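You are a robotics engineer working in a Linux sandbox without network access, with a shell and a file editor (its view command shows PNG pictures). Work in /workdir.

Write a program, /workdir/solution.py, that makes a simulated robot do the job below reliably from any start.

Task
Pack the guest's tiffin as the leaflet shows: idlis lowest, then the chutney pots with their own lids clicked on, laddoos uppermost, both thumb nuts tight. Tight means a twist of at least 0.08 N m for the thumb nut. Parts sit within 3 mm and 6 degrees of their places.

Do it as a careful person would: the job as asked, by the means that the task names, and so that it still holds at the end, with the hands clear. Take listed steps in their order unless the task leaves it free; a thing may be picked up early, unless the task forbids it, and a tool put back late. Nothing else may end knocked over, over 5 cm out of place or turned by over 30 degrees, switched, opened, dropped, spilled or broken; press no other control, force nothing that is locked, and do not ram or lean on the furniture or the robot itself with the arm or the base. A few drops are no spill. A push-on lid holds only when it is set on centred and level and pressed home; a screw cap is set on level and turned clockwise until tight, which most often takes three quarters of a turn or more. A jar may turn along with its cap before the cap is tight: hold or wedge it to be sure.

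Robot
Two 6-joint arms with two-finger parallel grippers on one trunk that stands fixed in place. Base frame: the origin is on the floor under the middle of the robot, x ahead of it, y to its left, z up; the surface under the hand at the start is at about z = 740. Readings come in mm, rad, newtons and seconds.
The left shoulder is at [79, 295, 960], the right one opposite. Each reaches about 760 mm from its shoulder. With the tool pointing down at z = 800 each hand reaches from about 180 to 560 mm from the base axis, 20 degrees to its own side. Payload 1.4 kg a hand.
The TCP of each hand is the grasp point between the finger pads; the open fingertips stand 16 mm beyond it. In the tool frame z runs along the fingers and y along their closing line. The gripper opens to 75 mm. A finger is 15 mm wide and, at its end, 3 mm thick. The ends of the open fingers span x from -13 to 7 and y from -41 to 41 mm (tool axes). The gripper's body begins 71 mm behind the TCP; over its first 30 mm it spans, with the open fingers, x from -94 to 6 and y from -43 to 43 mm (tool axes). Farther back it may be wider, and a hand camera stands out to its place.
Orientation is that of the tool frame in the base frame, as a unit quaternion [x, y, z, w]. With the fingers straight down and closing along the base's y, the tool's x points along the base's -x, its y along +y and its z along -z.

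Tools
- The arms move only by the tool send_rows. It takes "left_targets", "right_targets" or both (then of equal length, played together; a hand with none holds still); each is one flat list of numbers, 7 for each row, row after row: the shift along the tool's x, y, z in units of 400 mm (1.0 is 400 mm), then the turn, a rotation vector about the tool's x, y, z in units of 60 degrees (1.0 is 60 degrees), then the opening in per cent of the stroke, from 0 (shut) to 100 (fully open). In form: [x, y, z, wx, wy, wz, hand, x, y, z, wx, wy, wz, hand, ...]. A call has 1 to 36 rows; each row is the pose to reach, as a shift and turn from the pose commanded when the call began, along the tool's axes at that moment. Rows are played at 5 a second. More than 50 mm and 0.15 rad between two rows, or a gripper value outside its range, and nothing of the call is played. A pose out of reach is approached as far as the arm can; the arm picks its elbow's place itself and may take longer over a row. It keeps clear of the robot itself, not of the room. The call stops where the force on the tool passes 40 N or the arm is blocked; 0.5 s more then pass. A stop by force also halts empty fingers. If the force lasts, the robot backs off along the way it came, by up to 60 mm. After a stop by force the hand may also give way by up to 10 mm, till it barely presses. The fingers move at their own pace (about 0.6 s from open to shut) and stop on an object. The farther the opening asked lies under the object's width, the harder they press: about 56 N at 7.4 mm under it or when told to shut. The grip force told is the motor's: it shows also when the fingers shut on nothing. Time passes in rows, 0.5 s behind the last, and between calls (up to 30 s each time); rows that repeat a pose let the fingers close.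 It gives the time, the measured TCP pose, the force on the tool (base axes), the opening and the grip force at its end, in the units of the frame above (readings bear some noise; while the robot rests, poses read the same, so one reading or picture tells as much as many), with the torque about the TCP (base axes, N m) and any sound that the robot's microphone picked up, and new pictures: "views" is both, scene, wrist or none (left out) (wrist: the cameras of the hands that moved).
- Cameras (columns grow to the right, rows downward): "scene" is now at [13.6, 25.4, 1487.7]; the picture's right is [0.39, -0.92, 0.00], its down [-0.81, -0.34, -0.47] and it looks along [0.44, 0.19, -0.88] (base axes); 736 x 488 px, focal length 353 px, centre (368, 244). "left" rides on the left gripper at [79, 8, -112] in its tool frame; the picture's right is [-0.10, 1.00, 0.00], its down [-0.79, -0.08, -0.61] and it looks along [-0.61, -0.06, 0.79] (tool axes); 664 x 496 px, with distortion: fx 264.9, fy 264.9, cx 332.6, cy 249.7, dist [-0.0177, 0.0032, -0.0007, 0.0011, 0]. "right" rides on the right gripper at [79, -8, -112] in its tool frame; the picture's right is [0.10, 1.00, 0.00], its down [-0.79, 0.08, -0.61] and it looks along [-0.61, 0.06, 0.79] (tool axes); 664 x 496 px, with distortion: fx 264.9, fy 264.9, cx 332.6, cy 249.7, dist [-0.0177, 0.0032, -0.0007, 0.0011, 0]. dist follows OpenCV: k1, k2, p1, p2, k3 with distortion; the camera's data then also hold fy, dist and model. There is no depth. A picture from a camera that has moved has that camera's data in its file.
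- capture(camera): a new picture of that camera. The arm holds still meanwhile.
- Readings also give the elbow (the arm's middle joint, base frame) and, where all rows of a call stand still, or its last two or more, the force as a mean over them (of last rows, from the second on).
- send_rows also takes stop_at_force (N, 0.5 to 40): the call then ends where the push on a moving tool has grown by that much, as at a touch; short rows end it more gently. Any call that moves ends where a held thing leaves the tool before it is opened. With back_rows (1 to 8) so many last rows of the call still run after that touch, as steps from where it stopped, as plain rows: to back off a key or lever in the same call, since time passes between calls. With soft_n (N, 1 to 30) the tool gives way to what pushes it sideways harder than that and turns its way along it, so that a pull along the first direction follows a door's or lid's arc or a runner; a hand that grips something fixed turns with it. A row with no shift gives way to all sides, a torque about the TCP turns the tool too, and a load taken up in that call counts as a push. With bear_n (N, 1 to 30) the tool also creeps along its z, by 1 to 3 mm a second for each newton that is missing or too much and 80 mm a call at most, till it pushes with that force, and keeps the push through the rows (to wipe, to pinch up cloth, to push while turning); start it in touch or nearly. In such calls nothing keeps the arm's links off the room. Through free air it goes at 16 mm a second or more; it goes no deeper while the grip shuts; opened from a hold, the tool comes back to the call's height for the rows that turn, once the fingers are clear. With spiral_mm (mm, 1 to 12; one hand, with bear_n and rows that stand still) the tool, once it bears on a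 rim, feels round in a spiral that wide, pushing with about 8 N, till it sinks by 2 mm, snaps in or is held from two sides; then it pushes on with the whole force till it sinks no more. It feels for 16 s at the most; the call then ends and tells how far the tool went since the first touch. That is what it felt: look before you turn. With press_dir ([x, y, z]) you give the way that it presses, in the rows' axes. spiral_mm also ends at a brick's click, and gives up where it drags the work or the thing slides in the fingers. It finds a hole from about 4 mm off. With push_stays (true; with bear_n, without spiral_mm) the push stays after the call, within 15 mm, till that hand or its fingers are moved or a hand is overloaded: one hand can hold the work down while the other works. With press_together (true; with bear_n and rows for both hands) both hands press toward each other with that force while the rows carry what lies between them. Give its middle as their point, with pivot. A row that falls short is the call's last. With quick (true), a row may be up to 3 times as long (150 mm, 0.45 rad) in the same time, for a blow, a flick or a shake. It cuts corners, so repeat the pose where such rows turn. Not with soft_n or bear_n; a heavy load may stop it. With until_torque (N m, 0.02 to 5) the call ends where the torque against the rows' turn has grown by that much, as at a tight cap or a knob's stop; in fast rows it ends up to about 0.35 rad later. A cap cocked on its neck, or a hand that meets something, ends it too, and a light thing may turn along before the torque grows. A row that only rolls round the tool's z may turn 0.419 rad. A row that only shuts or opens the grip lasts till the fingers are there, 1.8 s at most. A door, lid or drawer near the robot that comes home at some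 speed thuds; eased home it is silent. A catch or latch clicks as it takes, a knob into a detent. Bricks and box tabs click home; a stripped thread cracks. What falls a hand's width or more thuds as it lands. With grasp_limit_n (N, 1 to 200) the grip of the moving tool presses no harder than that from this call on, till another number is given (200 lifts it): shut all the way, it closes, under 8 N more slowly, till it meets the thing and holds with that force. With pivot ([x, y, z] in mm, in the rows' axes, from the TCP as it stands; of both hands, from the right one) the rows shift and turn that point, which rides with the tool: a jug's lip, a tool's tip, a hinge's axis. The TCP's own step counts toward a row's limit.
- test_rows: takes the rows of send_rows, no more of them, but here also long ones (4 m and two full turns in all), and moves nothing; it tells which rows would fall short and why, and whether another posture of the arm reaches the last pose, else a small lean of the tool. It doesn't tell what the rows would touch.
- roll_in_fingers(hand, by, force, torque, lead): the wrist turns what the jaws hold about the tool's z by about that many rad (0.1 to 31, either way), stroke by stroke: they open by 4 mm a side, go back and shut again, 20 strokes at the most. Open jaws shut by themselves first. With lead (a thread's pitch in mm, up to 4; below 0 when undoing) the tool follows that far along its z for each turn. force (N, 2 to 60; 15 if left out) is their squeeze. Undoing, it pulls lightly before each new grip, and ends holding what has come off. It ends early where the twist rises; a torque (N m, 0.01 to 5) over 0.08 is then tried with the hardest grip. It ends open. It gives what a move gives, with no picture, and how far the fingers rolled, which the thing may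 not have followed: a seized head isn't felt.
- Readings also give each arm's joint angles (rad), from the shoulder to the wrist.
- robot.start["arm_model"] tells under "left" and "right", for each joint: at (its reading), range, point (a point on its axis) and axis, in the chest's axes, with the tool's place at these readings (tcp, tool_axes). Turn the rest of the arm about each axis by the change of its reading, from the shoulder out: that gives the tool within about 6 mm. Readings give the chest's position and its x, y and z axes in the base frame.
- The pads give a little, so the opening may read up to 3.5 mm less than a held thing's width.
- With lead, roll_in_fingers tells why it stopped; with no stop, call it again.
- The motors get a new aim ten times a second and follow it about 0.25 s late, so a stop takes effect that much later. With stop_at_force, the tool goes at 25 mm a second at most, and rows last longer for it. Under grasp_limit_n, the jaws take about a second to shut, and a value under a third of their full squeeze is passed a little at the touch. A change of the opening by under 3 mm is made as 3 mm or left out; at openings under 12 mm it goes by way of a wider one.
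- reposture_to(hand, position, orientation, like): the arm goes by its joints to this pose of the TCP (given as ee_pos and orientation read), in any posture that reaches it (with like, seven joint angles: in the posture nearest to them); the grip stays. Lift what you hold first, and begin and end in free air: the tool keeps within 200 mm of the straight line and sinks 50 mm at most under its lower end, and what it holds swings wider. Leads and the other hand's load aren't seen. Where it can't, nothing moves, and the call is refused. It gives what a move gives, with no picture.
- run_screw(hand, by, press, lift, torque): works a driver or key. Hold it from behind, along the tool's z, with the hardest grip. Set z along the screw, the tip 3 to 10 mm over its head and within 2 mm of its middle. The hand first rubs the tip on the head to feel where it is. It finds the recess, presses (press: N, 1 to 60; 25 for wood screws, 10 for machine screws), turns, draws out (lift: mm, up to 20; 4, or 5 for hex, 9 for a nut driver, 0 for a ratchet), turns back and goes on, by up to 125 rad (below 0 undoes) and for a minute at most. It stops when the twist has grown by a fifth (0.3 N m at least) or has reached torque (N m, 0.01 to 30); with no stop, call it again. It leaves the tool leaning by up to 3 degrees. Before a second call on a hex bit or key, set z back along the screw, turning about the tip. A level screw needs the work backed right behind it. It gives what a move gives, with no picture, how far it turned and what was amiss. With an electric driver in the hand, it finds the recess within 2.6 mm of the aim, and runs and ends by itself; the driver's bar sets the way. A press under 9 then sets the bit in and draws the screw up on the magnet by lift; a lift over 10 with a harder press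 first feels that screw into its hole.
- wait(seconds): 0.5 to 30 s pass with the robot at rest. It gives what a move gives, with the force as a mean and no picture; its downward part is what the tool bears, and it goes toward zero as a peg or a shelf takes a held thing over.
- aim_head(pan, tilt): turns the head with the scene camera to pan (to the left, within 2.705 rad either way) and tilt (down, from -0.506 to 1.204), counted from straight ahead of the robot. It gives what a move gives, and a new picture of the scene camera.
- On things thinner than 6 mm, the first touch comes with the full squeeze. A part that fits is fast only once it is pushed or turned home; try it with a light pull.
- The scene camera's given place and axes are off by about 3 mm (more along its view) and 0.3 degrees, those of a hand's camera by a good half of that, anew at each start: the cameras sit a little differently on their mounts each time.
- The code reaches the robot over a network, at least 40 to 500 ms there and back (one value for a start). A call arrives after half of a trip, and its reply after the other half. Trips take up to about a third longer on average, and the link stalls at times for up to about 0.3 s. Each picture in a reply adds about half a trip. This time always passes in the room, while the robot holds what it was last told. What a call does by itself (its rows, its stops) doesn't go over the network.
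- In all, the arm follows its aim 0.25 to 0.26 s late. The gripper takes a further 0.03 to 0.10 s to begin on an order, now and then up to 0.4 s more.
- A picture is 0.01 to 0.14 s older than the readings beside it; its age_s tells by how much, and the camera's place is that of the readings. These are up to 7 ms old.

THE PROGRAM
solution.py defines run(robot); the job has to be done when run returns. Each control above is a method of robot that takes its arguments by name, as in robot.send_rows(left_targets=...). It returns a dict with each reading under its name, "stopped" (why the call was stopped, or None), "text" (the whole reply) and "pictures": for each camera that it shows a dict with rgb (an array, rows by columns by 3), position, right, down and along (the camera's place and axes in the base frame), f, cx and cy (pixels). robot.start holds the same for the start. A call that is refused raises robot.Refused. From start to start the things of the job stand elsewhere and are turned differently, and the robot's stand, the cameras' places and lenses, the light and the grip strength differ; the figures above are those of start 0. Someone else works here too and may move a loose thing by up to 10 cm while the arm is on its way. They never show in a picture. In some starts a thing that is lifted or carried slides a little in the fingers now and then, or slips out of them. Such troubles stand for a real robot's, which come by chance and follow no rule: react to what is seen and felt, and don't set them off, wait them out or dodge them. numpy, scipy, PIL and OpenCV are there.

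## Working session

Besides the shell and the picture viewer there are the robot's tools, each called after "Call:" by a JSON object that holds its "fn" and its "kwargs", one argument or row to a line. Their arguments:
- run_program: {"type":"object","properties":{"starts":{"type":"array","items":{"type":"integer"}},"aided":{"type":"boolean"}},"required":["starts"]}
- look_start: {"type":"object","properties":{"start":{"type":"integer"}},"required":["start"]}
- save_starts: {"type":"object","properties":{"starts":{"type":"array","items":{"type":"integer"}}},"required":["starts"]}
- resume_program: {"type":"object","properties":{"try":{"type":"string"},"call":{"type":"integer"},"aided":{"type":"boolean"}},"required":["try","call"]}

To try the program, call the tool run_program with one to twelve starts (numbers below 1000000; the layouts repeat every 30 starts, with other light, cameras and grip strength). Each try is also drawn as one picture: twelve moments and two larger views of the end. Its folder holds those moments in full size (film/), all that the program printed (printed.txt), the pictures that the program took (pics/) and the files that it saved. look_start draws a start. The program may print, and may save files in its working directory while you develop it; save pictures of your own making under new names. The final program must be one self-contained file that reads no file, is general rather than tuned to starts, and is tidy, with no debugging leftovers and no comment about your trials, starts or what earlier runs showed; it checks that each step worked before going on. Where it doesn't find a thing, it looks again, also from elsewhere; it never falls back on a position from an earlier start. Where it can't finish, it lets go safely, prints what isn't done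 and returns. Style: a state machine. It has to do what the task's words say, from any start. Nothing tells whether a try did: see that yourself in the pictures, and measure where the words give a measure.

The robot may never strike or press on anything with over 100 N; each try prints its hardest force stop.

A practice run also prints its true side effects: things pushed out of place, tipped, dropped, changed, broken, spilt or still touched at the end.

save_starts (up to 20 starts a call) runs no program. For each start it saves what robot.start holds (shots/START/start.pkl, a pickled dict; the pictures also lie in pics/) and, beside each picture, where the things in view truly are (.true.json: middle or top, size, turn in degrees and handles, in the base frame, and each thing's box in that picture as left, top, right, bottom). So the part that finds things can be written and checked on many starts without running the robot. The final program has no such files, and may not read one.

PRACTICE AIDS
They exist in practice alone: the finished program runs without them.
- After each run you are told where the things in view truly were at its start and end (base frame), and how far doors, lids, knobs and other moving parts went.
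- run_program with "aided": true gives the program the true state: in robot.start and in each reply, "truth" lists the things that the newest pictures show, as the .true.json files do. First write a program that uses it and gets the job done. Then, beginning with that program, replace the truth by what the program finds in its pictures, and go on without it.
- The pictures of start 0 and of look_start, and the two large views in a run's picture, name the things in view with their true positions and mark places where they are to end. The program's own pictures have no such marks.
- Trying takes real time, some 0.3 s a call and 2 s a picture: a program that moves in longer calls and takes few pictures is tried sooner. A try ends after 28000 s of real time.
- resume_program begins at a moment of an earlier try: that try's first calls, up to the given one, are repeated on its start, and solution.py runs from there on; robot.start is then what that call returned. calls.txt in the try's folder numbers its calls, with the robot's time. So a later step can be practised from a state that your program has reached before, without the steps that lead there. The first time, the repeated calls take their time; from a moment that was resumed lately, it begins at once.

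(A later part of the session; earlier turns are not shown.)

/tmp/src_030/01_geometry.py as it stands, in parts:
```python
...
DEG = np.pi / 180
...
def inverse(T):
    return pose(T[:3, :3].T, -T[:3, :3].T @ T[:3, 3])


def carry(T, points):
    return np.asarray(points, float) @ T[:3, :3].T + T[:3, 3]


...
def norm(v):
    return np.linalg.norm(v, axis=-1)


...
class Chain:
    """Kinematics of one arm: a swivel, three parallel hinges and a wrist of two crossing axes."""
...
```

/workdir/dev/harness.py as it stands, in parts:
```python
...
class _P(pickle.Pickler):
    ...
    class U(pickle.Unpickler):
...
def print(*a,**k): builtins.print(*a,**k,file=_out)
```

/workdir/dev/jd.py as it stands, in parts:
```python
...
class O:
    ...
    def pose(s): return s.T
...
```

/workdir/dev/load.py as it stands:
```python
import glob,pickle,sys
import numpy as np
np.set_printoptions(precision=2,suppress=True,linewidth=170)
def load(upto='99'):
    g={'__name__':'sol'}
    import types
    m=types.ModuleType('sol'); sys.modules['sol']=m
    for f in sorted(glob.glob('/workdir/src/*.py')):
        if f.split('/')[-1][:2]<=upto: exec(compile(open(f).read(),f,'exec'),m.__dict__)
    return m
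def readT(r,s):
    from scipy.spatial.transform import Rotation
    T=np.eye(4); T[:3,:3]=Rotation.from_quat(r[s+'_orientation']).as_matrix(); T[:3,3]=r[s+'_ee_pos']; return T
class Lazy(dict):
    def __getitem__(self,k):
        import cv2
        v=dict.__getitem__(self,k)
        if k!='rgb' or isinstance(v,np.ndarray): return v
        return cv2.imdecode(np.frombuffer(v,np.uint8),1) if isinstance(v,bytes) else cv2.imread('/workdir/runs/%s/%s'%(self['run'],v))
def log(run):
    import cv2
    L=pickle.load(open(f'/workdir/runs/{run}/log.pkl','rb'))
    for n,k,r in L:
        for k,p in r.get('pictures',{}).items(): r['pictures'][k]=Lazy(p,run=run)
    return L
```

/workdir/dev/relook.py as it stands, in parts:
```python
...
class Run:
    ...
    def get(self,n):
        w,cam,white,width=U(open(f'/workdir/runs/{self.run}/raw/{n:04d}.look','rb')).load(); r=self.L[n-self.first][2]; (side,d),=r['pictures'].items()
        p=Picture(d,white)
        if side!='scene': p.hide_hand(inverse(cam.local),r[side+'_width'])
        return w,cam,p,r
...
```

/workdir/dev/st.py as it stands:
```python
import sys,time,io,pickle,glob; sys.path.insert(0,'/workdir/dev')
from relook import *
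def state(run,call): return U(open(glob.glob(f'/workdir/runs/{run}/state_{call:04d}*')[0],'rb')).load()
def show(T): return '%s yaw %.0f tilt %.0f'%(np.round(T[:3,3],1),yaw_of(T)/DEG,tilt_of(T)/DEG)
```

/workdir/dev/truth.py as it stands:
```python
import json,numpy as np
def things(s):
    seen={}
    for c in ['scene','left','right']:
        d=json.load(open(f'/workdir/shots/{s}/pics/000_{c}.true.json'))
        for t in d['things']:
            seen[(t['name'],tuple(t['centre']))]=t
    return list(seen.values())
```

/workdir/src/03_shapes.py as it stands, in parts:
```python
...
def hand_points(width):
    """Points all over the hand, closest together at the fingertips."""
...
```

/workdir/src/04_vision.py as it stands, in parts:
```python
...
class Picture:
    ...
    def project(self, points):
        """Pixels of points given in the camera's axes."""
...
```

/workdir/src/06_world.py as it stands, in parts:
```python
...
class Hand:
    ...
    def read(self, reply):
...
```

```bash
cd /workdir; ls runs/030_start93/ | grep -E "^o_05[4-9]|film" | head -30; python3 - <<'EOF'
import pickle
for s in range(30):
    d=pickle.load(open(f'/workdir/shots/{s}/start.pkl','rb')); print(s,d['chest position'],[round(v,3) for v in d['chest axes'][0]], end=' | ')
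EOF
```

```text
film
film.png
o_0542_9fetch.jpg
o_0544_9fetch.jpg
o_0558_9recover.jpg
o_0560_9recover.jpg
o_0563_9fetch.jpg
o_0565_9fetch.jpg
o_0579_9recover.jpg
o_0581_9recover.jpg
o_0585_9fetch.jpg
o_0587_9fetch.jpg
0 [0.0, 0.1, 960.1] [1.0, -0.0, 0.0] | 1 [0.2, -0.2, 960.0] [1.0, -0.0, 0.0] | 2 [0.1, 0.1, 960.0] [1.0, -0.0, 0.0] | 3 [-0.2, -0.0, 960.1] [1.0, -0.0, 0.0] | 4 [0.0, -0.1, 960.0] [1.0, -0.0, 0.0] | 5 [-0.2, 0.0, 959.9] [1.0, -0.0, 0.0] | 6 [0.1, 0.0, 959.9] [1.0, -0.0, 0.0] | 7 [0.0, -0.0, 960.0] [1.0, -0.0, 0.0] | 8 [-0.0, 0.1, 960.0] [1.0, -0.0, 0.0] | 9 [0.1, 0.0, 960.2] [1.0, -0.0, 0.0] | 10 [-0.1, 0.0, 959.9] [1.0, -0.0, 0.0] | 11 [0.0, -0.1, 959.8] [1.0, -0.0, 0.0] | 12 [0.1, 0.1, 960.0] [1.0, -0.0, 0.0] | 13 [-0.0, 0.2, 960.1] [1.0, 0.0, 0.0] | 14 [-0.0, -0.0, 960.0] [1.0, -0.0, 0.0] | 15 [0.1, 0.1, 960.1] [1.0, -0.0, 0.0] | 16 [-0.1, -0.2, 960.0] [1.0, 0.0, 0.0] | 17 [0.2, -0.1, 960.0] [1.0, -0.0, 0.0] | 18 [-0.1, -0.1, 960.1] [1.0, -0.0, 0.0] | 19 [0.0, 0.1, 959.9] [1.0, -0.0, 0.0] | 20 [-0.0, -0.2, 960.0] [1.0, -0.0, 0.0] | 21 [0.1, -0.2, 960.0] [1.0, -0.0, 0.0] | 22 [-0.2, 0.0, 959.9] [1.0, -0.0, 0.0] | 23 [-0.0, 0.0, 960.1] [1.0, -0.0, 0.0] | 24 [0.1, -0.1, 960.1] [1.0, 0.0, 0.0] | 25 [0.1, -0.0, 960.0] [1.0, -0.0, 0.0] | 26 [-0.3, 0.0, 960.0] [1.0, -0.0, 0.0] | 27 [-0.0, -0.1, 960.0] [1.0, -0.0, 0.0] | 28 [-0.1, 0.0, 959.8] [1.0, -0.0, 0.0] | 29 [0.0, -0.0, 960.0] [1.0, -0.0, 0.0] | 
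```

```bash
cd /workdir; cat dev/body1.py | head -60; ls runs/030_start93/film | head -20; grep -n "robot's body" runs/026_start33/out.txt | cut -c1-200; grep -l test_rows dev/*.py
```

```text
import sys,re,pickle; sys.path.insert(0,'/workdir/dev')
from load import *; import load as LD; sol=LD.load('07'); from sol import *
st=pickle.load(open('/workdir/shots/0/start.pkl','rb')); c=Chain(st,'left')
D=[]
for side,y,yaw,pitch,z,t in pickle.load(open('/workdir/runs/017_start0/probe.pkl','rb')):
    m=re.search(r"\(row (\d+): the arm would meet the robot's body; short by ([\d.]+)",t)
    if not m: continue
    x=320-10*(int(m[1])-3)+float(m[2]); T=pose(tool_axes(yaw,pitch*DEG),[x,y,z]); P=carry(T,hand_points(45)); q=c.solve(T); _,pts,_=c.frames(q)
    D.append((T,pts))
    print(y,'yaw %4.0f p%2d x %3.0f'%(yaw/DEG,pitch,x),'hand min x %3.0f at z %3.0f'%(P[:,0].min(),P[P[:,0].argmin(),2]),'mygap %3.0f'%np.maximum(P[:,0]-150,P[:,2]-925).min(),'mid',carry(T,[-44,0,-60]).round(),'wrist',pts[4].round())
pickle.dump(D,open('/tmp/body.pkl','wb'))
00_0s.png
01_49s.png
02_89s.png
03_146s.png
04_234s.png
05_329s.png
06_520s.png
07_688s.png
08_847s.png
09_1041s.png
10_1221s.png
11_1459s.png
43:   #55 right hand out of reach, approached as far as the arm can: row 2 (row 2: the arm would meet the robot's body; short by 3.0 mm and 0.0 rad)
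45:   #60 right hand out of reach, approached as far as the arm can: row 2 (row 2: the arm would meet the robot's body; short by 6.0 mm and 0.0 rad)
46:   #61 right hand out of reach, approached as far as the arm can: row 1 (row 1: the arm would meet the robot's body; short by 3.0 mm and 0.0 rad)
48:   #62 right hand out of reach, approached as far as the arm can: row 1 (row 1: the arm would meet the robot's body; short by 4.0 mm and 0.0 rad)
49:   #64 right hand out of reach, approached as far as the arm can: row 2 (row 2: the arm would meet the robot's body; short by 5.0 mm and 0.0 rad)
dev/e8.py
```

View /workdir/runs/030_start93/film.png

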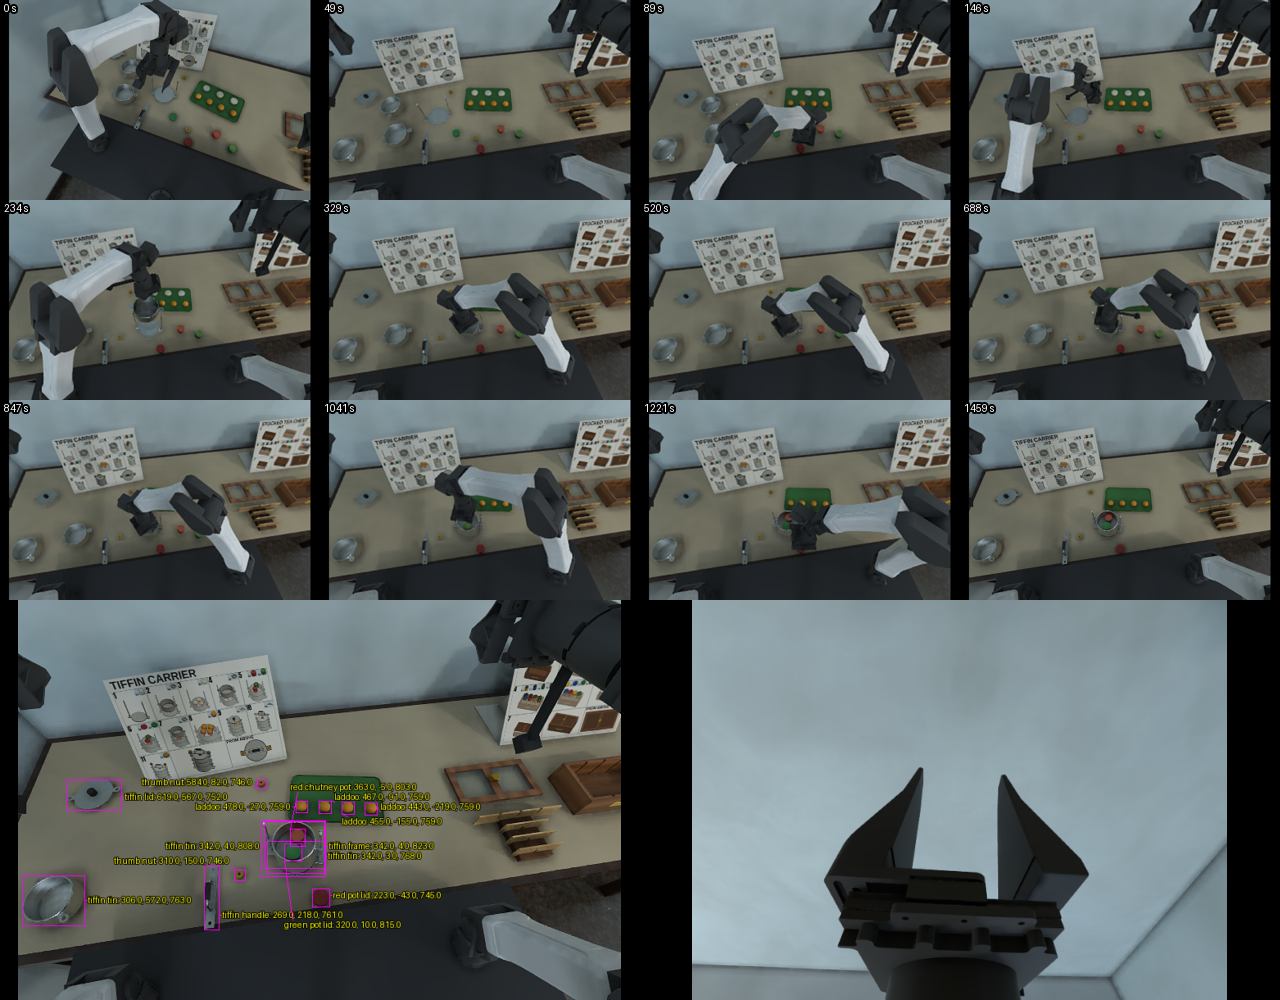

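```bash
cd /workdir/dev; export OMP_NUM_THREADS=1; python3 body1.py | head -60; cat e8.py | head -50; grep -n "red pot lid" ../runs/02[5-8]_start3/out.txt | grep -E "plan|Setback"; sed -n 30,52p ../runs/026_start33/out.txt | cut -c1-170
```

```text
-150 yaw -179 p 0 x 260 hand min x 165 at z 857 mygap  15 mid [ 216. -151.  816.] wrist [ 229. -188.  922.]
-150 yaw -144 p 0 x 276 hand min x 174 at z 857 mygap  24 mid [ 240. -176.  816.] wrist [ 254. -213.  922.]
-150 yaw -144 p24 x 251 hand min x 174 at z 836 mygap  24 mid [ 238. -159.  829.] wrist [ 291. -169.  929.]
-150 yaw -144 p45 x 223 hand min x 172 at z 853 mygap  22 mid [ 232. -143.  830.] wrist [ 313. -134.  908.]
-150 yaw -109 p24 x 244 hand min x 181 at z 836 mygap  31 mid [ 239. -165.  829.] wrist [ 269. -158.  938.]
-150 yaw -109 p45 x 231 hand min x 179 at z 853 mygap  29 mid [ 235. -139.  830.] wrist [275. -97. 927.]
-150 yaw  -69 p24 x 234 hand min x 156 at z 1011 mygap  20 mid [ 240. -165.  829.] wrist [ 237. -158.  942.]
-150 yaw  -69 p45 x 241 hand min x 133 at z 953 mygap  -5 mid [ 237. -139.  830.] wrist [221. -95. 933.]
-150 yaw  -29 p24 x 289 hand min x 154 at z 841 mygap   4 mid [ 303. -158.  829.] wrist [ 281. -170.  939.]
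-150 yaw  -29 p45 x 302 hand min x 109 at z 953 mygap  -6 mid [ 292. -144.  830.] wrist [ 238. -136.  929.]
-150 yaw    6 p24 x 307 hand min x 155 at z 841 mygap   5 mid [ 323. -148.  829.] wrist [ 297. -188.  932.]
-150 yaw    6 p45 x 322 hand min x 120 at z 953 mygap  -1 mid [ 311. -151.  830.] wrist [ 250. -194.  915.]
-150 yaw   41 p 0 x 208 hand min x 115 at z 895 mygap -35 mid [ 241. -121.  816.] wrist [ 257. -158.  922.]
0 yaw -170 p 0 x 268 hand min x 168 at z 857 mygap  18 mid [225.  -7. 816.] wrist [243. -42. 922.]
0 yaw -135 p 0 x 274 hand min x 176 at z 857 mygap  26 mid [243. -31. 816.] wrist [262. -65. 922.]
0 yaw -135 p24 x 252 hand min x 176 at z 836 mygap  26 mid [241. -11. 829.] wrist [295. -12. 928.]
0 yaw -135 p45 x 227 hand min x 174 at z 853 mygap  24 mid [235.   8. 830.] wrist [316.  32. 905.]
0 yaw -100 p 0 x 243 hand min x 182 at z 857 mygap  32 mid [235. -43. 816.] wrist [253. -79. 922.]
0 yaw -100 p24 x 238 hand min x 183 at z 836 mygap  33 mid [235. -16. 829.] wrist [264.  -4. 938.]
0 yaw -100 p45 x 230 hand min x 181 at z 853 mygap  31 mid [232.  11. 830.] wrist [268.  60. 926.]
0 yaw  -60 p 0 x 223 hand min x 166 at z 895 mygap  16 mid [245. -38. 816.] wrist [264. -73. 922.]
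0 yaw  -60 p24 x 235 hand min x 143 at z 1011 mygap   5 mid [243. -14. 829.] wrist [240.  -7. 942.]
0 yaw  -60 p45 x 242 hand min x 109 at z 953 mygap -16 mid [236.  10. 830.] wrist [214.  51. 933.]
0 yaw  -20 p 0 x 193 hand min x  94 at z 895 mygap -56 mid [234. -15. 816.] wrist [253. -50. 922.]
0 yaw  -20 p24 x 299 hand min x 155 at z 841 mygap   5 mid [314.  -6. 829.] wrist [295. -20. 940.]
0 yaw  -20 p45 x 306 hand min x 105 at z 953 mygap  -7 mid [295.   4. 830.] wrist [241.   4. 929.]
0 yaw   15 p 0 x 185 hand min x  80 at z 895 mygap -68 mid [228.  11. 816.] wrist [247. -23. 922.]
0 yaw   15 p24 x 305 hand min x 153 at z 841 mygap   3 mid [320.   4. 829.] wrist [301. -39. 932.]
0 yaw   15 p45 x 318 hand min x 115 at z 953 mygap  -3 mid [307.  -3. 830.] wrist [252. -55. 914.]
0 yaw   50 p 0 x 215 hand min x 131 at z 895 mygap -19 mid [244.  33. 816.] wrist [266.   1. 922.]
0 yaw   50 p24 x 273 hand min x 158 at z 841 mygap   8 mid [283.  12. 829.] wrist [275. -54. 920.]
120 yaw -157 p 0 x 275 hand min x 171 at z 857 mygap  21 mid [235. 103. 816.] wrist [261.  73. 922.]
120 yaw -122 p 0 x 267 hand min x 180 at z 857 mygap  30 mid [244.  83. 816.] wrist [269.  52. 922.]
120 yaw -122 p24 x 250 hand min x 179 at z 836 mygap  29 mid [242. 107. 829.] wrist [296. 119. 928.]
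120 yaw -122 p45 x 231 hand min x 177 at z 853 mygap  27 mid [237. 130. 830.] wrist [312. 176. 901.]
120 yaw  -87 p 0 x 228 hand min x 183 at z 803 mygap  33 mid [231.  76. 816.] wrist [254.  45. 922.]
120 yaw  -87 p24 x 229 hand min x 182 at z 846 mygap  32 mid [230. 104. 829.] wrist [255. 122. 938.]
120 yaw  -87 p45 x 230 hand min x 178 at z 953 mygap  28 mid [229. 131. 830.] wrist [255. 189. 924.]
120 yaw  -47 p 0 x 214 hand min x 138 at z 895 mygap -12 mid [244.  88. 816.] wrist [270.  58. 922.]
120 yaw  -47 p24 x 264 hand min x 155 at z 1011 mygap   6 mid [275. 109. 829.] wrist [272. 116. 942.]
120 yaw  -47 p45 x 271 hand min x 105 at z 953 mygap -10 mid [263. 128. 830.] wrist [234. 166. 932.]
120 yaw   -7 p 0 x 178 hand min x  75 at z 895 mygap -68 mid [222. 115. 816.] wrist [248.  85. 922.]
120 yaw   -7 p24 x 307 hand min x 157 at z 841 mygap   7 mid [323. 118. 829.] wrist [308. 100. 940.]
120 yaw   -7 p45 x 316 hand min x 113 at z 953 mygap  -5 mid [305. 121. 830.] wrist [252. 108. 929.]
120 yaw   28 p 0 x 199 hand min x  97 at z 895 mygap -53 mid [238. 141. 816.] wrist [267. 115. 922.]
120 yaw   28 p24 x 299 hand min x 155 at z 841 mygap   5 mid [313. 127. 829.] wrist [304.  81. 932.]
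120 yaw   28 p45 x 309 hand min x 114 at z 953 mygap  -6 mid [299. 115. 830.] wrist [257.  48. 911.]
120 yaw   63 p 0 x 223 hand min x 156 at z 895 mygap   6 mid [243. 159. 816.] wrist [274. 135. 922.]
120 yaw   63 p24 x 246 hand min x 158 at z 841 mygap   8 mid [253. 134. 829.] wrist [259.  66. 919.]
300 yaw -110 p 0 x 255 hand min x 181 at z 857 mygap  31 mid [240. 259. 816.] wrist [278. 250. 922.]
300 yaw  -75 p 0 x 228 hand min x 183 at z 803 mygap  33 mid [239. 257. 816.] wrist [278. 248. 922.]
300 yaw  -75 p24 x 234 hand min x 165 at z 1011 mygap  23 mid [238. 285. 829.] wrist [266. 333. 928.]
300 yaw  -75 p45 x 238 hand min x 148 at z 953 mygap   7 mid [235. 311. 830.] wrist [250. 402. 896.]
300 yaw  -40 p 0 x 210 hand min x 127 at z 895 mygap -23 mid [244. 272. 816.] wrist [283. 266. 922.]
300 yaw  -40 p24 x 275 hand min x 155 at z 841 mygap   5 mid [287. 290. 829.] wrist [292. 321. 938.]
300 yaw  -40 p45 x 281 hand min x 103 at z 953 mygap  -8 mid [272. 307. 830.] wrist [248. 367. 922.]
300 yaw   -0 p 0 x 206 hand min x 103 at z 895 mygap -47 mid [250. 300. 816.] wrist [289. 300. 922.]
300 yaw   -0 p24 x 308 hand min x 157 at z 841 mygap   7 mid [324. 300. 829.] wrist [317. 300. 942.]
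300 yaw   -0 p45 x 318 hand min x 119 at z 953 mygap  -3 mid [307. 300. 830.] wrist [259. 300. 933.]
300 yaw   40 p 0 x 209 hand min x 115 at z 895 mygap -35 mid [243. 328. 816.] wrist [282. 334. 922.]
def run(robot):
    out=[]
    for side in SIDES:
        c=Chain(robot.start,side); s=1 if side=='left' else -1; O=inverse(c.tool)
        for y in (-150,0,120,300,450):
            for rel in (-110,-75,-40,0,40,75,110):
                for pitch in (0,24,45):
                  for z in (756,):
                    yaw=np.arctan2(s*y-c.base[1],230-c.base[0])+rel*DEG; R=tool_axes(yaw,pitch*DEG); rows=[]
                    P=[pose(tool_axes(0,0),[380,s*300,900]),pose(R,[330,s*y,z+30])]+[pose(R,[x,s*y,z]) for x in range(320,100,-10)]
                    for T in P: st=O@T; rows+=[*st[:3,3]/400,*rotvec(st[:3,:3])/(60*DEG),60]
                    try: r=robot.test_rows(**{side+'_targets':[float(v) for v in rows]}); t=r['text']
                    except robot.Refused as e: t='REFUSED '+str(e)
                    out.append((side,s*y,yaw,pitch,z,t))
        break
    pickle.dump(out,open('probe.pkl','wb'))
    for o in out[:6]: print(o)
   plan right green pot lid [320.2  68.6 739.9] yaw 0.0 tilt 0.0 pitch 32 to [490.  45. 740.] yaw 0.0 tilt 0.0 1.6s
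#44 == fetch step 0 frame
    #46 fingers 54.0 -> 53.9  F 0.0
  #48 look 7 green pot lid 1.00/1.00 [389.7  71.3 740. ] yaw -0.0 tilt 0.0
Setback: the green pot lid has moved
#48 == recover step 0 frame
    #49 fingers 54.0 -> 53.9  F 0.1
  #51 look 8 green pot lid 1.00/1.00 [389.5  71.2 739.9] yaw -0.0 tilt 0.0
#51 == choose step 0 frame
   plan right red pot lid [222.4 -40.8 740.2] yaw 0.1 tilt 0.0 pitch 32 to [490.  45. 740.] yaw 0.0 tilt 0.0 0.8s
#51 == fetch step 0 frame
    #52 fingers 54.0 -> 53.9  F 0.0
  #54 look 5 red pot lid 0.96/1.00 [222.4 -40.9 740.2] yaw 0.0 tilt 0.0
   #55 right hand out of reach, approached as far as the arm can: row 2 (row 2: the arm would meet the robot's body; short by 3.0 mm and 0.0 rad)
  #56 look 4 red pot lid 0.94/1.00 [222.4 -40.9 740.2] yaw 0.0 tilt 0.0
   #60 right hand out of reach, approached as far as the arm can: row 2 (row 2: the arm would meet the robot's body; short by 6.0 mm and 0.0 rad)
   #61 right hand out of reach, approached as far as the arm can: row 1 (row 1: the arm would meet the robot's body; short by 3.0 mm and 0.0 rad)
    settle 21.0 -> 11.3 (5)
   #62 right hand out of reach, approached as far as the arm can: row 1 (row 1: the arm would meet the robot's body; short by 4.0 mm and 0.0 rad)
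   #64 right hand out of reach, approached as far as the arm can: row 2 (row 2: the arm would meet the robot's body; short by 5.0 mm and 0.0 rad)
    settle 18.8 -> 4.6 (5)
Setback: the fingers do not get down to the red pot lid
#67 == recover step 0 frameException ignored on flushing sys.stdout:
BrokenPipeError: [Errno 32] Broken pipe
grep: ../runs/02[5-8]_start3/out.txt: No such file or directory
```

```bash
cd /workdir/dev; export OMP_NUM_THREADS=1; cat > /tmp/t.py <<'EOF'
import sys; sys.path.insert(0,'/workdir/dev')
from st import *
R=Run('030_start93'); ims=[]
import os
ns=sorted(int(os.path.basename(f)[:4]) for f in glob.glob('/workdir/runs/030_start93/raw/*.look'))
for n in (ns[0],542,560,587):
    w,cam,p,r=R.get(n); im=np.clip(255*(np.clip(p.rgb,0,255)/200)**0.6,0,255).astype(np.uint8).copy()
    for z,col in ((925,(255,0,0)),(880,(255,255,0)),(840,(0,255,0)),(800,(0,255,255)),(740,(255,0,255))):
        P=carry(inverse(cam.pose()),np.c_[np.full(120,150),np.linspace(-450,450,120),np.full(120,z)]); P=P[P[:,2]>0.35*norm(P)]
        for a in p.project(P): cv2.circle(im,tuple(a.astype(int)),1,col,-1)
    print(n,cam.pose()[:3,3]); ims.append(cv2.resize(im,(664,496)))
cv2.imwrite('/tmp/m.png',np.vstack([np.hstack(ims[:2]),np.hstack(ims[2:])])[:,:,::-1])
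EOF
python3 /tmp/t.py
```

```text
3 [  16.    38.1 1496.4]
542 [ 228.02 -122.23  928.74]
560 [221.08 -42.5  997.55]
587 [232.24  78.47 894.12]
```

View /tmp/m.png

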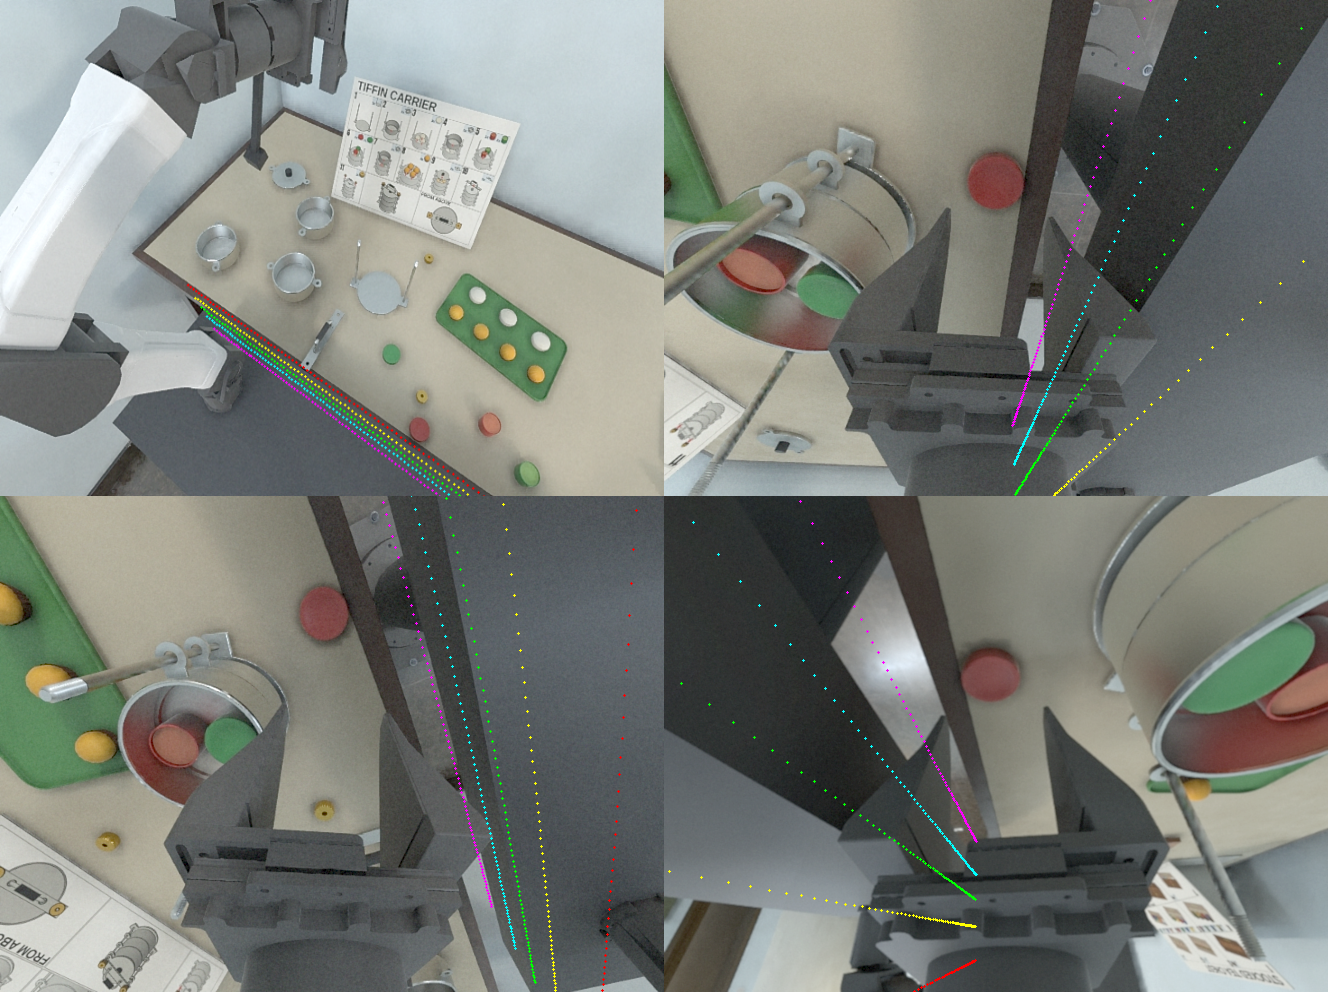

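```bash
cd /workdir/dev; python3 - <<'EOF'
import json,glob
for s in range(30):
    T={}
    for f in glob.glob(f'/workdir/shots/{s}/pics/*.true.json'):
        d=json.load(open(f)); d=d if isinstance(d,list) else d.get('things',d)
        for t in d:
            c=t.get('centre') or t.get('middle')
            if c and c[0]<262 and any(k in t['name'] for k in ('tiffin','pot','nut','idli','laddoo')): T[(t['name'],round(c[0]),round(c[1]))]=t.get('yaw')
    print(s,T) if T else 0
EOF
cat dry30.py; cat smoke.py | head -70
```

```text
2 {('tiffin tin', 248, 378): 107.0, ('tiffin handle', 254, 119): 1.0, ('green chutney pot', 243, 181): -143.0, ('red chutney pot', 214, -203): 78.0, ('thumb nut', 212, 23): -98.0}
5 {('tiffin tin', 253, 259): -109.0, ('red chutney pot', 247, 24): 83.0, ('thumb nut', 220, -104): -109.0}
8 {('tiffin tin', 245, 478): -130.0, ('red chutney pot', 247, -12): -51.0}
13 {('tiffin handle', 230, 191): -103.0, ('thumb nut', 242, -100): 17.0}
16 {('tiffin handle', 219, 138): -92.0}
19 {('tiffin tin', 250, 328): -86.0, ('tiffin tin', 254, 520): -2.0, ('tiffin handle', 193, 135): -83.0, ('red chutney pot', 260, 73): 32.0}
21 {('thumb nut', 238, 108): 131.0}
24 {('tiffin handle', 234, 90): -3.0, ('red chutney pot', 218, -242): -135.0}
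25 {('tiffin handle', 257, 231): -84.0, ('green chutney pot', 241, -175): -75.0}
27 {('tiffin tin', 255, 373): -27.0, ('tiffin handle', 235, 129): 116.0, ('green chutney pot', 198, 16): -60.0}
28 {('tiffin handle', 250, 184): -85.0}
# plan the whole job from truth for the given layouts
import sys,time; sys.path.insert(0,'/workdir/dev')
from load import *; import load as LD; sol=LD.load(); from sol import *
from truth import things
NAMES={'tiffin frame':FRAME,'tiffin tin':TIN,'tiffin lid':LID,'tiffin handle':HANDLE,'small idli':IDLI,'laddoo':LADDOO,'thumb nut':NUT,'green chutney pot':POTS[0],'red chutney pot':POTS[1],'green pot lid':CAPS[0],'red pot lid':CAPS[1]}
SHORT={'frame':'F','tin':'T','idli':'i','laddoo':'d','lid':'L','handle':'H','thumb nut':'n','green pot':'gp','red pot':'rp','green pot lid':'gc','red pot lid':'rc'}
class R: pass
def made(s,off=0):
    r=R(); r.start=pickle.load(open(f'/workdir/shots/{s}/start.pkl','rb')); job=Job(r); w=job.world
    for t in things(s):
        k=NAMES.get(t['name']); th=next((m for m in w.missing if m.kind is k),None)
        if th: w.missing.remove(th); w.things.append(th); th.local=pose(rot_z(t['yaw']*DEG),[*t['centre'][:2],k.floor])
    p=job.head.picture(r.start); w.discover(p,job.head.camera,w.missing,0.6) if w.missing else 0
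    w.room.take_in(p,job.head.camera.pose()); w.room.bare|=~plan_view(p,job.head.camera.pose(),745)[1]&(PLAN[...,0]>200)&(PLAN[...,0]<640)&(PLAN[...,1]<640); w.room.work_out(w.things)
    for a in job.arms: a.linkage.errors=a.linkage.errors.copy(); a.linkage.errors[3]=off*DEG
    return job
def dry(job):
    import os
    o=[]; t0=time.time()
    for n in range(45):
        st=job.step
        if st is None or (os.environ.get('N') and job.steps.index(st)>int(os.environ['N'])): break
        if not st.done and not job.supply(): o.append('(no %s)'%SHORT[st.kind.name]); job.steps.remove(st); job.steps[:]=[s for s in job.steps if s.base is not st]; job.loose_nuts[:]=[s for s in job.loose_nuts if s is not st]; continue
        try: s=job.choose()
        except Setback as e: o.append('SETBACK %s'%e); break
        m=job.move
        if s==job.tighten:
            seat=st.target()[:3,3]+(NUT_SEAT-st.place[2,3])*UP
            o.append('s%d'%max(len(plan_stroke(a,Clutter(job.world,[st.thing]),seat)) for a in job.arms)); job.loose_nuts.remove(st); continue
        if s==job.drag: o.append('DRAG-'+SHORT[m.thing.kind.name]); m.thing.local=m.spot; continue
        if s!=job.fetch: continue
        T=m.spot if m.spot is not None else st.target()
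        c=Transfer(m.arm,job.world,[m.thing],T).cost
        o.append('%s%s:%s%.0f/%.0f'%('' if m.spot is None else '*' if T[2,3]<742 else '+',SHORT[m.thing.kind.name],m.arm.side[0],pitch_of(m.grasp)/DEG,c)+('@%d,%d,%d'%(*T[:2,3],round(yaw_of(T)/DEG)) if m.thing.kind is FRAME else ''))
        if m.spot is not None or st.base is None: m.thing.local=T
        else: m.thing.parent=st.base.thing; m.thing.local=st.place
        if m.spot is None: st.thing=m.thing; st.done=True
    return ' '.join(o)+' %.0fs'%(time.time()-t0)
if __name__=='__main__':
    for a in sys.argv[1:]:
        s,*off=a.split(':'); print(a,dry(made(int(s),float(off[0]) if off else 0)),flush=True)
# whole state machine on an ideal robot without pictures: catches crashes and planning dead ends
import sys,traceback,os
from dry30 import *
class Fake:
    class Refused(Exception): pass
    def __init__(s,job): s.job=job; s.clock=0; s.T={a.side:a.chain.tool for a in job.arms}; s.w={a.side:75. for a in job.arms}; s.n=0
    def send_rows(s,**k):
        side='left' if 'left_targets' in k else 'right'; arm=[a for a in s.job.arms if a.side==side][0]
        rows=np.array(k[side+'_targets']).reshape(-1,7); assert len(rows)<=36; o=s.T[side]; last=o; stopped=None; s.n+=1
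        for r in rows:
            T=o@pose(rot(r[3:6]*60*DEG),r[:3]*400); t=twist_between(last,T); assert norm(t[3:])<50 and norm(t[:3])<0.15,(t,); last=T
            if np.isnan(arm.chain.solve(T)).any(): print('OUT OF REACH',T[:3,3]); break
            s.T[side]=T
        s.clock+=0.2*len(rows)+0.5+0.4
        if 'until_torque' in k and s.job.step.thing.turns>6.1: s.T[side]=blend(o,last,0.1); stopped='the torque grew by the amount asked'
        w=rows[-1,6]*.75
        if w<1:
            th=arm.load or (s.job.move.thing if s.job.move else s.job.step.thing); w=GRIPS[th.kind].width if s.state!='drag' else 0
        s.w[side]=w; T=s.T[side]; q=np.zeros(7); q[Chain.MOVING]=arm.chain.solve(T)
        return {'stopped':stopped,'text':'heard: snap',side+'_orientation':Rotation.from_matrix(T[:3,:3]).as_quat(),side+'_ee_pos':T[:3,3],side+'_width':w,side+'_joint angles':q}
def look(self,least=0):
    self.play([self.command]); return {t:None for t in self.world.things}
Arm.look=look
_put=Thing.put_on
def put_on(self,base):
    _put(self,base)
    if base is not None and self.kind.skin is None: self.local=self.local.copy(); self.local[2,3]=job.step.place[2,3]
Thing.put_on=put_on
def complete(job):
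    w=job.world
    for th in list(w.missing):
        th.local=pose(np.eye(3),[0,0,th.kind.floor]); th.local=plan_aside(w,job.arms[1:],th,pose(np.eye(3),[330,-40,740]))[0]; w.missing.remove(th); w.things.append(th); print('added',th.kind.name)
for s in sys.argv[1:]:
    job=made(int(s)); complete(job); r=Fake(job); job.robot=r
    for a in job.arms: a.robot=r
    state=job.choose; o=[]; t0=time.time()
    while state:
        r.state=state.__name__; st=job.step
        def traced(state=state):
            try: return state()
            except Setback: raise
            except Exception: traceback.print_exc(); raise
        if r.state not in('choose','check','fetch'): print(r.state,st and st.kind.name,'%.0f'%r.clock,end='; ',flush=True)
        if r.state=='search': break
        state=job.attempt(traced)
    print('\nstart',s,'clock %.0f calls %d cpu %.0f'%(r.clock,r.n,time.time()-t0))
```

```bash
cd /workdir/dev; export OMP_NUM_THREADS=1; cat > /tmp/t.py <<'EOF'
import sys,os,re; sys.path.insert(0,'/workdir/dev')
from st import *
D=[]
for run in sorted(os.listdir('/workdir/runs')):
    if run[:3]<'026' or not os.path.exists(f'/workdir/runs/{run}/log.pkl'): continue
    L=pickle.load(open(f'/workdir/runs/{run}/log.pkl','rb'))
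    for n,(name,kw,r) in enumerate(L):
        if name!='send_rows': continue
        side='left' if 'left_targets' in kw else 'right'; T=readT(r,side)
        if T[0,3]<330 and T[2,3]<860: D.append((run,n,side,T,"robot's body" in r['text']))
pickle.dump(D,open('/tmp/near.pkl','wb'))
B=np.array([[x,y,-62,1] for x in (-84,-4) for y in (-48,48)],float)
best={}
for run,n,side,T,ref in D:
    C=(T@B.T)[:3].T; d=np.hypot(np.maximum(C[:,0]-150,0),np.maximum(C[:,2]-850,0)).min()-32
    k=(run,ref,n//25)
    if k not in best or d<best[k][0]: best[k]=(d,n,side,T)
for k,(d,n,side,T) in sorted(best.items(),key=lambda kv:kv[1][0]):
    xh=-T[:3,0]
    if d<14: print('%.0f'%d,k[:2],n,side,T[:3,3].round(0),'yaw %.0f pitch %.0f'%(np.arctan2(xh[1],xh[0])/DEG,np.arcsin(xh[2])/DEG),'cam',carry(T,[103,0,-101]).round(0))
EOF
python3 /tmp/t.py; grep -h -E "plan .*\[(19|2[0-3])[0-9]\." ../runs/02[6-9]*/out.txt ../runs/030*/out.txt | grep -v "red pot lid .22[0-3]" | cut -c1-110
```

```text
-17 ('029_start65', False) 1041 left [ 206. -116.  763.] yaw -71 pitch 3 cam [177. -11. 857.]
-14 ('029_start76', False) 703 right [216. 138. 792.] yaw 89 pitch 7 cam [213.  23. 880.]
-14 ('026_start33', False) 66 right [216. -46. 772.] yaw 86 pitch 33 cam [ 208. -187.  800.]
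-14 ('026_start33', True) 62 right [217. -53. 789.] yaw 86 pitch 33 cam [ 209. -194.  817.]
-13 ('029_start76', False) 699 right [218. 139. 786.] yaw 89 pitch 8 cam [214.  23. 871.]
-12 ('029_start62', False) 848 left [213.  22. 761.] yaw -74 pitch -1 cam [188. 120. 864.]
-12 ('030_start93', False) 638 left [217. -23. 808.] yaw -89 pitch 43 cam [216. 121. 812.]
-12 ('030_start93', True) 633 left [217. -23. 808.] yaw -89 pitch 43 cam [216. 121. 812.]
-12 ('029_start62', False) 853 left [214.  22. 773.] yaw -74 pitch -1 cam [189. 120. 875.]
-9 ('030_start101', False) 807 right [224. 292. 798.] yaw 90 pitch 38 cam [220. 148. 812.]
-8 ('030_start93', True) 575 right [218. -57. 806.] yaw 86 pitch 25 cam [ 209. -193.  853.]
-8 ('030_start93', False) 577 right [218. -57. 806.] yaw 86 pitch 25 cam [ 209. -193.  853.]
-8 ('030_start93', True) 573 right [218. -57. 806.] yaw 86 pitch 25 cam [ 210. -193.  853.]
-7 ('030_start109', False) 717 right [191. 138. 791.] yaw 88 pitch 24 cam [227.   4. 833.]
-7 ('030_start109', False) 380 right [ 219. -316.  770.] yaw 70 pitch 1 cam [ 184. -416.  868.]
-6 ('030_start93', False) 703 left [212. -39. 812.] yaw -90 pitch 19 cam [214.  92. 873.]
-5 ('030_start93', True) 693 left [212. -38. 812.] yaw -90 pitch 19 cam [214.  92. 873.]
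-5 ('030_start93', True) 700 left [212. -38. 812.] yaw -90 pitch 19 cam [214.  92. 873.]
-5 ('030_start93', False) 691 left [212. -38. 812.] yaw -90 pitch 19 cam [214.  92. 874.]
-4 ('030_start93', False) 562 right [218. -58. 813.] yaw 86 pitch 25 cam [ 209. -194.  860.]
-3 ('030_start93', False) 624 left [217. -20. 824.] yaw -89 pitch 43 cam [216. 125. 827.]
-3 ('030_start93', True) 623 left [217. -20. 824.] yaw -89 pitch 43 cam [216. 125. 827.]
-2 ('030_start93', True) 654 right [215. -35. 813.] yaw 84 pitch 2 cam [ 203. -141.  911.]
-2 ('030_start93', False) 660 right [215. -36. 813.] yaw 84 pitch 2 cam [ 204. -141.  911.]
-1 ('029_start73', False) 740 left [224. 191. 793.] yaw 74 pitch 1 cam [199.  90. 892.]
-1 ('026_start33', False) 81 right [221. -44. 757.] yaw 136 pitch 45 cam [ 328. -141.  755.]
1 ('030_start93', True) 546 right [212. -34. 818.] yaw 86 pitch 2 cam [ 202. -140.  916.]
1 ('030_start93', False) 541 right [212. -34. 818.] yaw 86 pitch 2 cam [ 202. -140.  916.]
2 ('029_start65', False) 490 right [ 227. -230.  757.] yaw -72 pitch -2 cam [ 198. -136.  863.]
4 ('029_start62', False) 54 right [254. 108. 781.] yaw 178 pitch 13 cam [377. 104. 857.]
5 ('030_start109', False) 373 right [ 222. -316.  812.] yaw 70 pitch 1 cam [ 186. -415.  910.]
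8 ('030_start98', False) 29 left [244. -25. 791.] yaw -93 pitch 1 cam [246.  80. 891.]
8 ('030_start109', False) 429 left [ 241. -127.  772.] yaw -80 pitch 14 cam [217.  -5. 845.]
8 ('029_start62', False) 481 right [202. -70. 772.] yaw 86 pitch -1 cam [ 244. -175.  861.]
12 ('029_start78', False) 510 right [236. -91. 773.] yaw -63 pitch -1 cam [186.  -4. 876.]
12 ('029_start84', False) 609 left [ 214. -249.  785.] yaw -134 pitch 54 cam [ 308. -142.  762.]
13 ('029_start62', False) 388 left [ 221. -207.  776.] yaw -155 pitch 47 cam [ 349. -140.  770.]
13 ('029_start65', False) 1007 left [252. -84. 766.] yaw -101 pitch 21 cam [279.  45. 824.]
13 ('030_start109', False) 420 right [ 193. -125.  767.] yaw -91 pitch -1 cam [261. -25. 846.]
13 ('030_start101', False) 799 right [228. 266. 838.] yaw 91 pitch 39 cam [225. 123. 851.]
   plan left handle [235.1  92.6 740. ] yaw -2.5 tilt 0.0 pitch 16 to [301.2 115.6 740. ] yaw -2.5 tilt 0.0 3.
   plan right red pot lid [200.4 -65.8 740.1] yaw -0.3 tilt 0.1 pitch 24 to [264.9 -93.  740.1] yaw -0.3 tilt 
   plan left thumb nut [211.7  20.9 740.6] yaw 0.4 tilt 0.0 pitch 0 to [415. 375. 740.] yaw 0.0 tilt 0.0 0.4s
   plan left handle [230.  192.6 740.3] yaw 77.3 tilt 0.0 pitch 0 to [310.7   4.6 890.3] yaw 85.9 tilt 0.2 0.2
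   plan right handle [219.7 138.1 740.1] yaw 87.7 tilt 0.1 pitch 8 to [ 415. -375.  740.] yaw 135.0 tilt 0.0 1
   plan left handle [234.5  91.8 740. ] yaw -3.2 tilt 0.0 pitch 16 to [300.5 115.  740. ] yaw -3.2 tilt 0.0 5.
   plan right handle [193.  136.  740.2] yaw 97.1 tilt 0.1 pitch 31 to [ 370. -390.  740.] yaw 135.0 tilt 0.0 
   plan right red pot lid [219.9 -43.4 740.2] yaw -0.3 tilt 0.1 pitch 0 to [ 415. -330.  740.] yaw 0.0 tilt 0.
```

```bash
cd /workdir/dev; export OMP_NUM_THREADS=1; cat > /tmp/t.py <<'EOF'
import sys,os,re; sys.path.insert(0,'/workdir/dev')
from st import *
D=pickle.load(open('/tmp/near.pkl','rb'))
B=np.array([[x,y,-62,1] for x in (-84,-4) for y in (-48,48)],float)
def room(T): C=(T@B.T)[:3].T; return np.hypot(np.maximum(C[:,0]-150,0),np.maximum(C[:,2]-850,0)).min()-32
best={}
for run,n,side,T,ref in D:
    d=room(T); k=(run,ref,n//25)
    if run[:3]>='029' and (k not in best or d<best[k][0]): best[k]=(d,n,side,T)
out=[]; Ls={}
for k,(d,n,side,T) in sorted(best.items()):
    if d>16: continue
    run=k[0]; L=Ls.get(run) or pickle.load(open(f'/workdir/runs/{run}/log.pkl','rb')); Ls={run:L}
    ns=sorted((int(os.path.basename(f)[:4]) for f in glob.glob(f'/workdir/runs/{run}/raw/*.look')),key=lambda m:abs(m-n-2))
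    m=next(m for m in ns if side in L[m][2]['pictures']); w,cam,_,_=U(open(f'/workdir/runs/{run}/raw/{m:04d}.look','rb')).load(); link=cam.parent.parent
    r=L[n][2]; link.read(np.array(r[side+'_joint angles'])[Chain.MOVING],T); X=cam.parent.pose(); xh=-X[:3,0]
    out.append((room(X),d,k[:2],n,side,X,r[side+'_width']))
for e,d,k,n,side,X,wd in sorted(out,key=lambda o:o[0]):
    xh=-X[:3,0]; P=carry(X,hand_points(round(wd))*[1,1 if side=='left' else -1,1]); g=np.hypot(np.maximum(P[:,0]-160,0),np.maximum(np.maximum(P[:,2]-855,800-P[:,2]),0))
    print('true %.0f read %.0f'%(e,d),k,n,side,X[:3,3].round(0),'yaw %.0f pitch %.0f roll %.0f w %.0f'%(np.arctan2(xh[1],xh[0])/DEG,np.arcsin(xh[2])/DEG,np.arcsin(X[2,1])/DEG,wd),'gap %.0f at'%g.min(),carry(inverse(X),P[g.argmin()]).round(0))
EOF
python3 /tmp/t.py
```

```text
true -15 read -12 ('029_start62', False) 848 left [210.  23. 758.] yaw -69 pitch -0 roll -0 w 37 gap 7 at [  6. -45. -62.]
true -14 read -12 ('029_start62', False) 853 left [211.  22. 770.] yaw -70 pitch -0 roll -0 w 23 gap 7 at [  6. -45. -62.]
true -12 read -14 ('029_start76', False) 703 right [218. 134. 790.] yaw 88 pitch 7 roll 0 w 13 gap 13 at [  6.  45. -62.]
true -12 read -13 ('029_start76', False) 699 right [218. 136. 783.] yaw 88 pitch 8 roll 0 w 32 gap 13 at [  6.  45. -70.]
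true -7 read -7 ('030_start109', False) 717 right [196. 134. 785.] yaw 88 pitch 23 roll 20 w 32 gap 16 at [-19.  22.  -0.]
true -6 read -7 ('030_start109', False) 380 right [ 219. -319.  772.] yaw 70 pitch -0 roll 0 w 41 gap 16 at [  6.  45. -62.]
true -4 read -17 ('029_start65', False) 1041 left [ 222. -103.  760.] yaw -71 pitch -0 roll -0 w 23 gap 18 at [  6. -45. -62.]
true -4 read -12 ('030_start93', True) 633 left [226. -12. 797.] yaw -90 pitch 39 roll -0 w 54 gap 17 at [-30. -49. -47.]
true -4 read -12 ('030_start93', False) 638 left [226. -12. 797.] yaw -90 pitch 39 roll -0 w 54 gap 17 at [-30. -49. -47.]
true -4 read -8 ('030_start93', False) 577 right [224. -66. 802.] yaw 90 pitch 24 roll 0 w 54 gap 15 at [  6.  49. -47.]
true -4 read -8 ('030_start93', True) 575 right [224. -66. 802.] yaw 90 pitch 24 roll 0 w 54 gap 15 at [  6.  49. -47.]
true -4 read -8 ('030_start93', True) 573 right [224. -66. 802.] yaw 90 pitch 24 roll 0 w 54 gap 15 at [  6.  49. -47.]
true -3 read -5 ('030_start93', True) 693 left [221. -26. 806.] yaw -92 pitch 15 roll -0 w 54 gap 12 at [-22. -49. -47.]
true -3 read -5 ('030_start93', False) 691 left [221. -27. 806.] yaw -92 pitch 15 roll -0 w 54 gap 12 at [-22. -49. -47.]
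true -3 read -5 ('030_start93', True) 700 left [222. -26. 806.] yaw -92 pitch 15 roll 0 w 54 gap 13 at [-22. -49. -47.]
true -3 read -6 ('030_start93', False) 703 left [222. -27. 806.] yaw -92 pitch 15 roll 0 w 54 gap 13 at [-22. -49. -47.]
true -1 read -4 ('030_start93', False) 562 right [223. -67. 809.] yaw 90 pitch 24 roll 0 w 54 gap 14 at [  6.  49. -47.]
true -1 read 4 ('029_start62', False) 54 right [256. 117. 782.] yaw -179 pitch 8 roll -0 w 13 gap 11 at [-94. -45. -62.]
true -1 read -3 ('030_start93', False) 624 left [226.  -9. 814.] yaw -90 pitch 39 roll -0 w 54 gap 17 at [  6. -49. -55.]
true -1 read -3 ('030_start93', True) 623 left [226.  -9. 814.] yaw -90 pitch 39 roll -0 w 54 gap 17 at [  6. -49. -55.]
true 0 read -1 ('029_start73', False) 740 left [227. 192. 795.] yaw 77 pitch -0 roll 0 w 13 gap 23 at [  6.  45. -62.]
true 2 read 2 ('029_start65', False) 490 right [ 228. -231.  757.] yaw -69 pitch 0 roll 0 w 40 gap 10 at [ 103.  -23. -101.]
true 3 read -2 ('030_start93', True) 654 right [223. -46. 811.] yaw 88 pitch -0 roll 0 w 54 gap 15 at [  6.  49. -47.]
true 3 read -2 ('030_start93', False) 660 right [224. -46. 811.] yaw 88 pitch -0 roll 0 w 54 gap 15 at [  6.  49. -47.]
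true 4 read 1 ('030_start93', True) 546 right [221. -43. 816.] yaw 89 pitch 0 roll 0 w 54 gap 14 at [  6.  49. -47.]
true 4 read 1 ('030_start93', False) 541 right [221. -43. 817.] yaw 89 pitch 0 roll -0 w 54 gap 14 at [  6.  49. -47.]
true 6 read 8 ('030_start109', False) 429 left [ 237. -127.  770.] yaw -79 pitch 16 roll -0 w 54 gap 25 at [  6. -49. -55.]
true 6 read 13 ('029_start62', False) 388 left [ 219. -201.  768.] yaw -149 pitch 45 roll 0 w 50 gap 13 at [-90. -47. -47.]
true 6 read 5 ('030_start109', False) 373 right [ 222. -319.  813.] yaw 70 pitch -0 roll -0 w 54 gap 15 at [  6.  49. -47.]
true 6 read 8 ('029_start62', False) 481 right [206. -67. 766.] yaw 90 pitch -0 roll 24 w 0 gap 31 at [  6.  45. -62.]
true 10 read 12 ('029_start84', False) 609 left [ 225. -236.  770.] yaw -131 pitch 51 roll 0 w 35 gap 25 at [-86. -39. -47.]
true 14 read -9 ('030_start101', False) 807 right [244. 261. 771.] yaw 90 pitch 31 roll 0 w 23 gap 39 at [  6.  45. -62.]
true 15 read 13 ('030_start109', False) 420 right [ 195. -128.  764.] yaw -90 pitch 0 roll -39 w 0 gap 40 at [-94. -45. -62.]
true 16 read 8 ('030_start98', False) 29 left [247.  -8. 788.] yaw -91 pitch -0 roll -0 w 50 gap 38 at [-90. -47. -47.]
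true 18 read 12 ('029_start78', False) 510 right [ 239. -101.  771.] yaw -60 pitch -0 roll -0 w 41 gap 19 at [ 103.  -23. -101.]
true 19 read 15 ('029_start85', False) 51 left [259.  21. 759.] yaw -100 pitch 16 roll -0 w 54 gap 38 at [-90. -49. -47.]
true 19 read 13 ('030_start101', False) 799 right [247. 237. 812.] yaw 90 pitch 32 roll -0 w 37 gap 43 at [  6.  45. -62.]
true 19 read 15 ('029_start73', False) 810 right [ 241. -100.  773.] yaw -60 pitch 0 roll -0 w 23 gap 22 at [ 103.  -23. -101.]
true 21 read 15 ('029_start73', False) 406 right [ 249. -216.  768.] yaw 80 pitch -0 roll 0 w 54 gap 40 at [  6.  49. -47.]
true 23 read 14 ('030_start93', False) 34 left [278. -22. 772.] yaw -110 pitch -0 roll -0 w 23 gap 45 at [-94. -45. -62.]
true 25 read 13 ('029_start65', False) 1007 left [265. -71. 761.] yaw -100 pitch 16 roll -0 w 23 gap 48 at [-94. -45. -62.]
true 27 read 15 ('029_start65', False) 454 left [248.  25. 783.] yaw -59 pitch -0 roll 0 w 35 gap 41 at [ 103.   -7. -101.]
true 27 read 16 ('029_start65', False) 449 left [248.  26. 787.] yaw -59 pitch -0 roll 0 w 50 gap 45 at [  6. -47. -55.]
```

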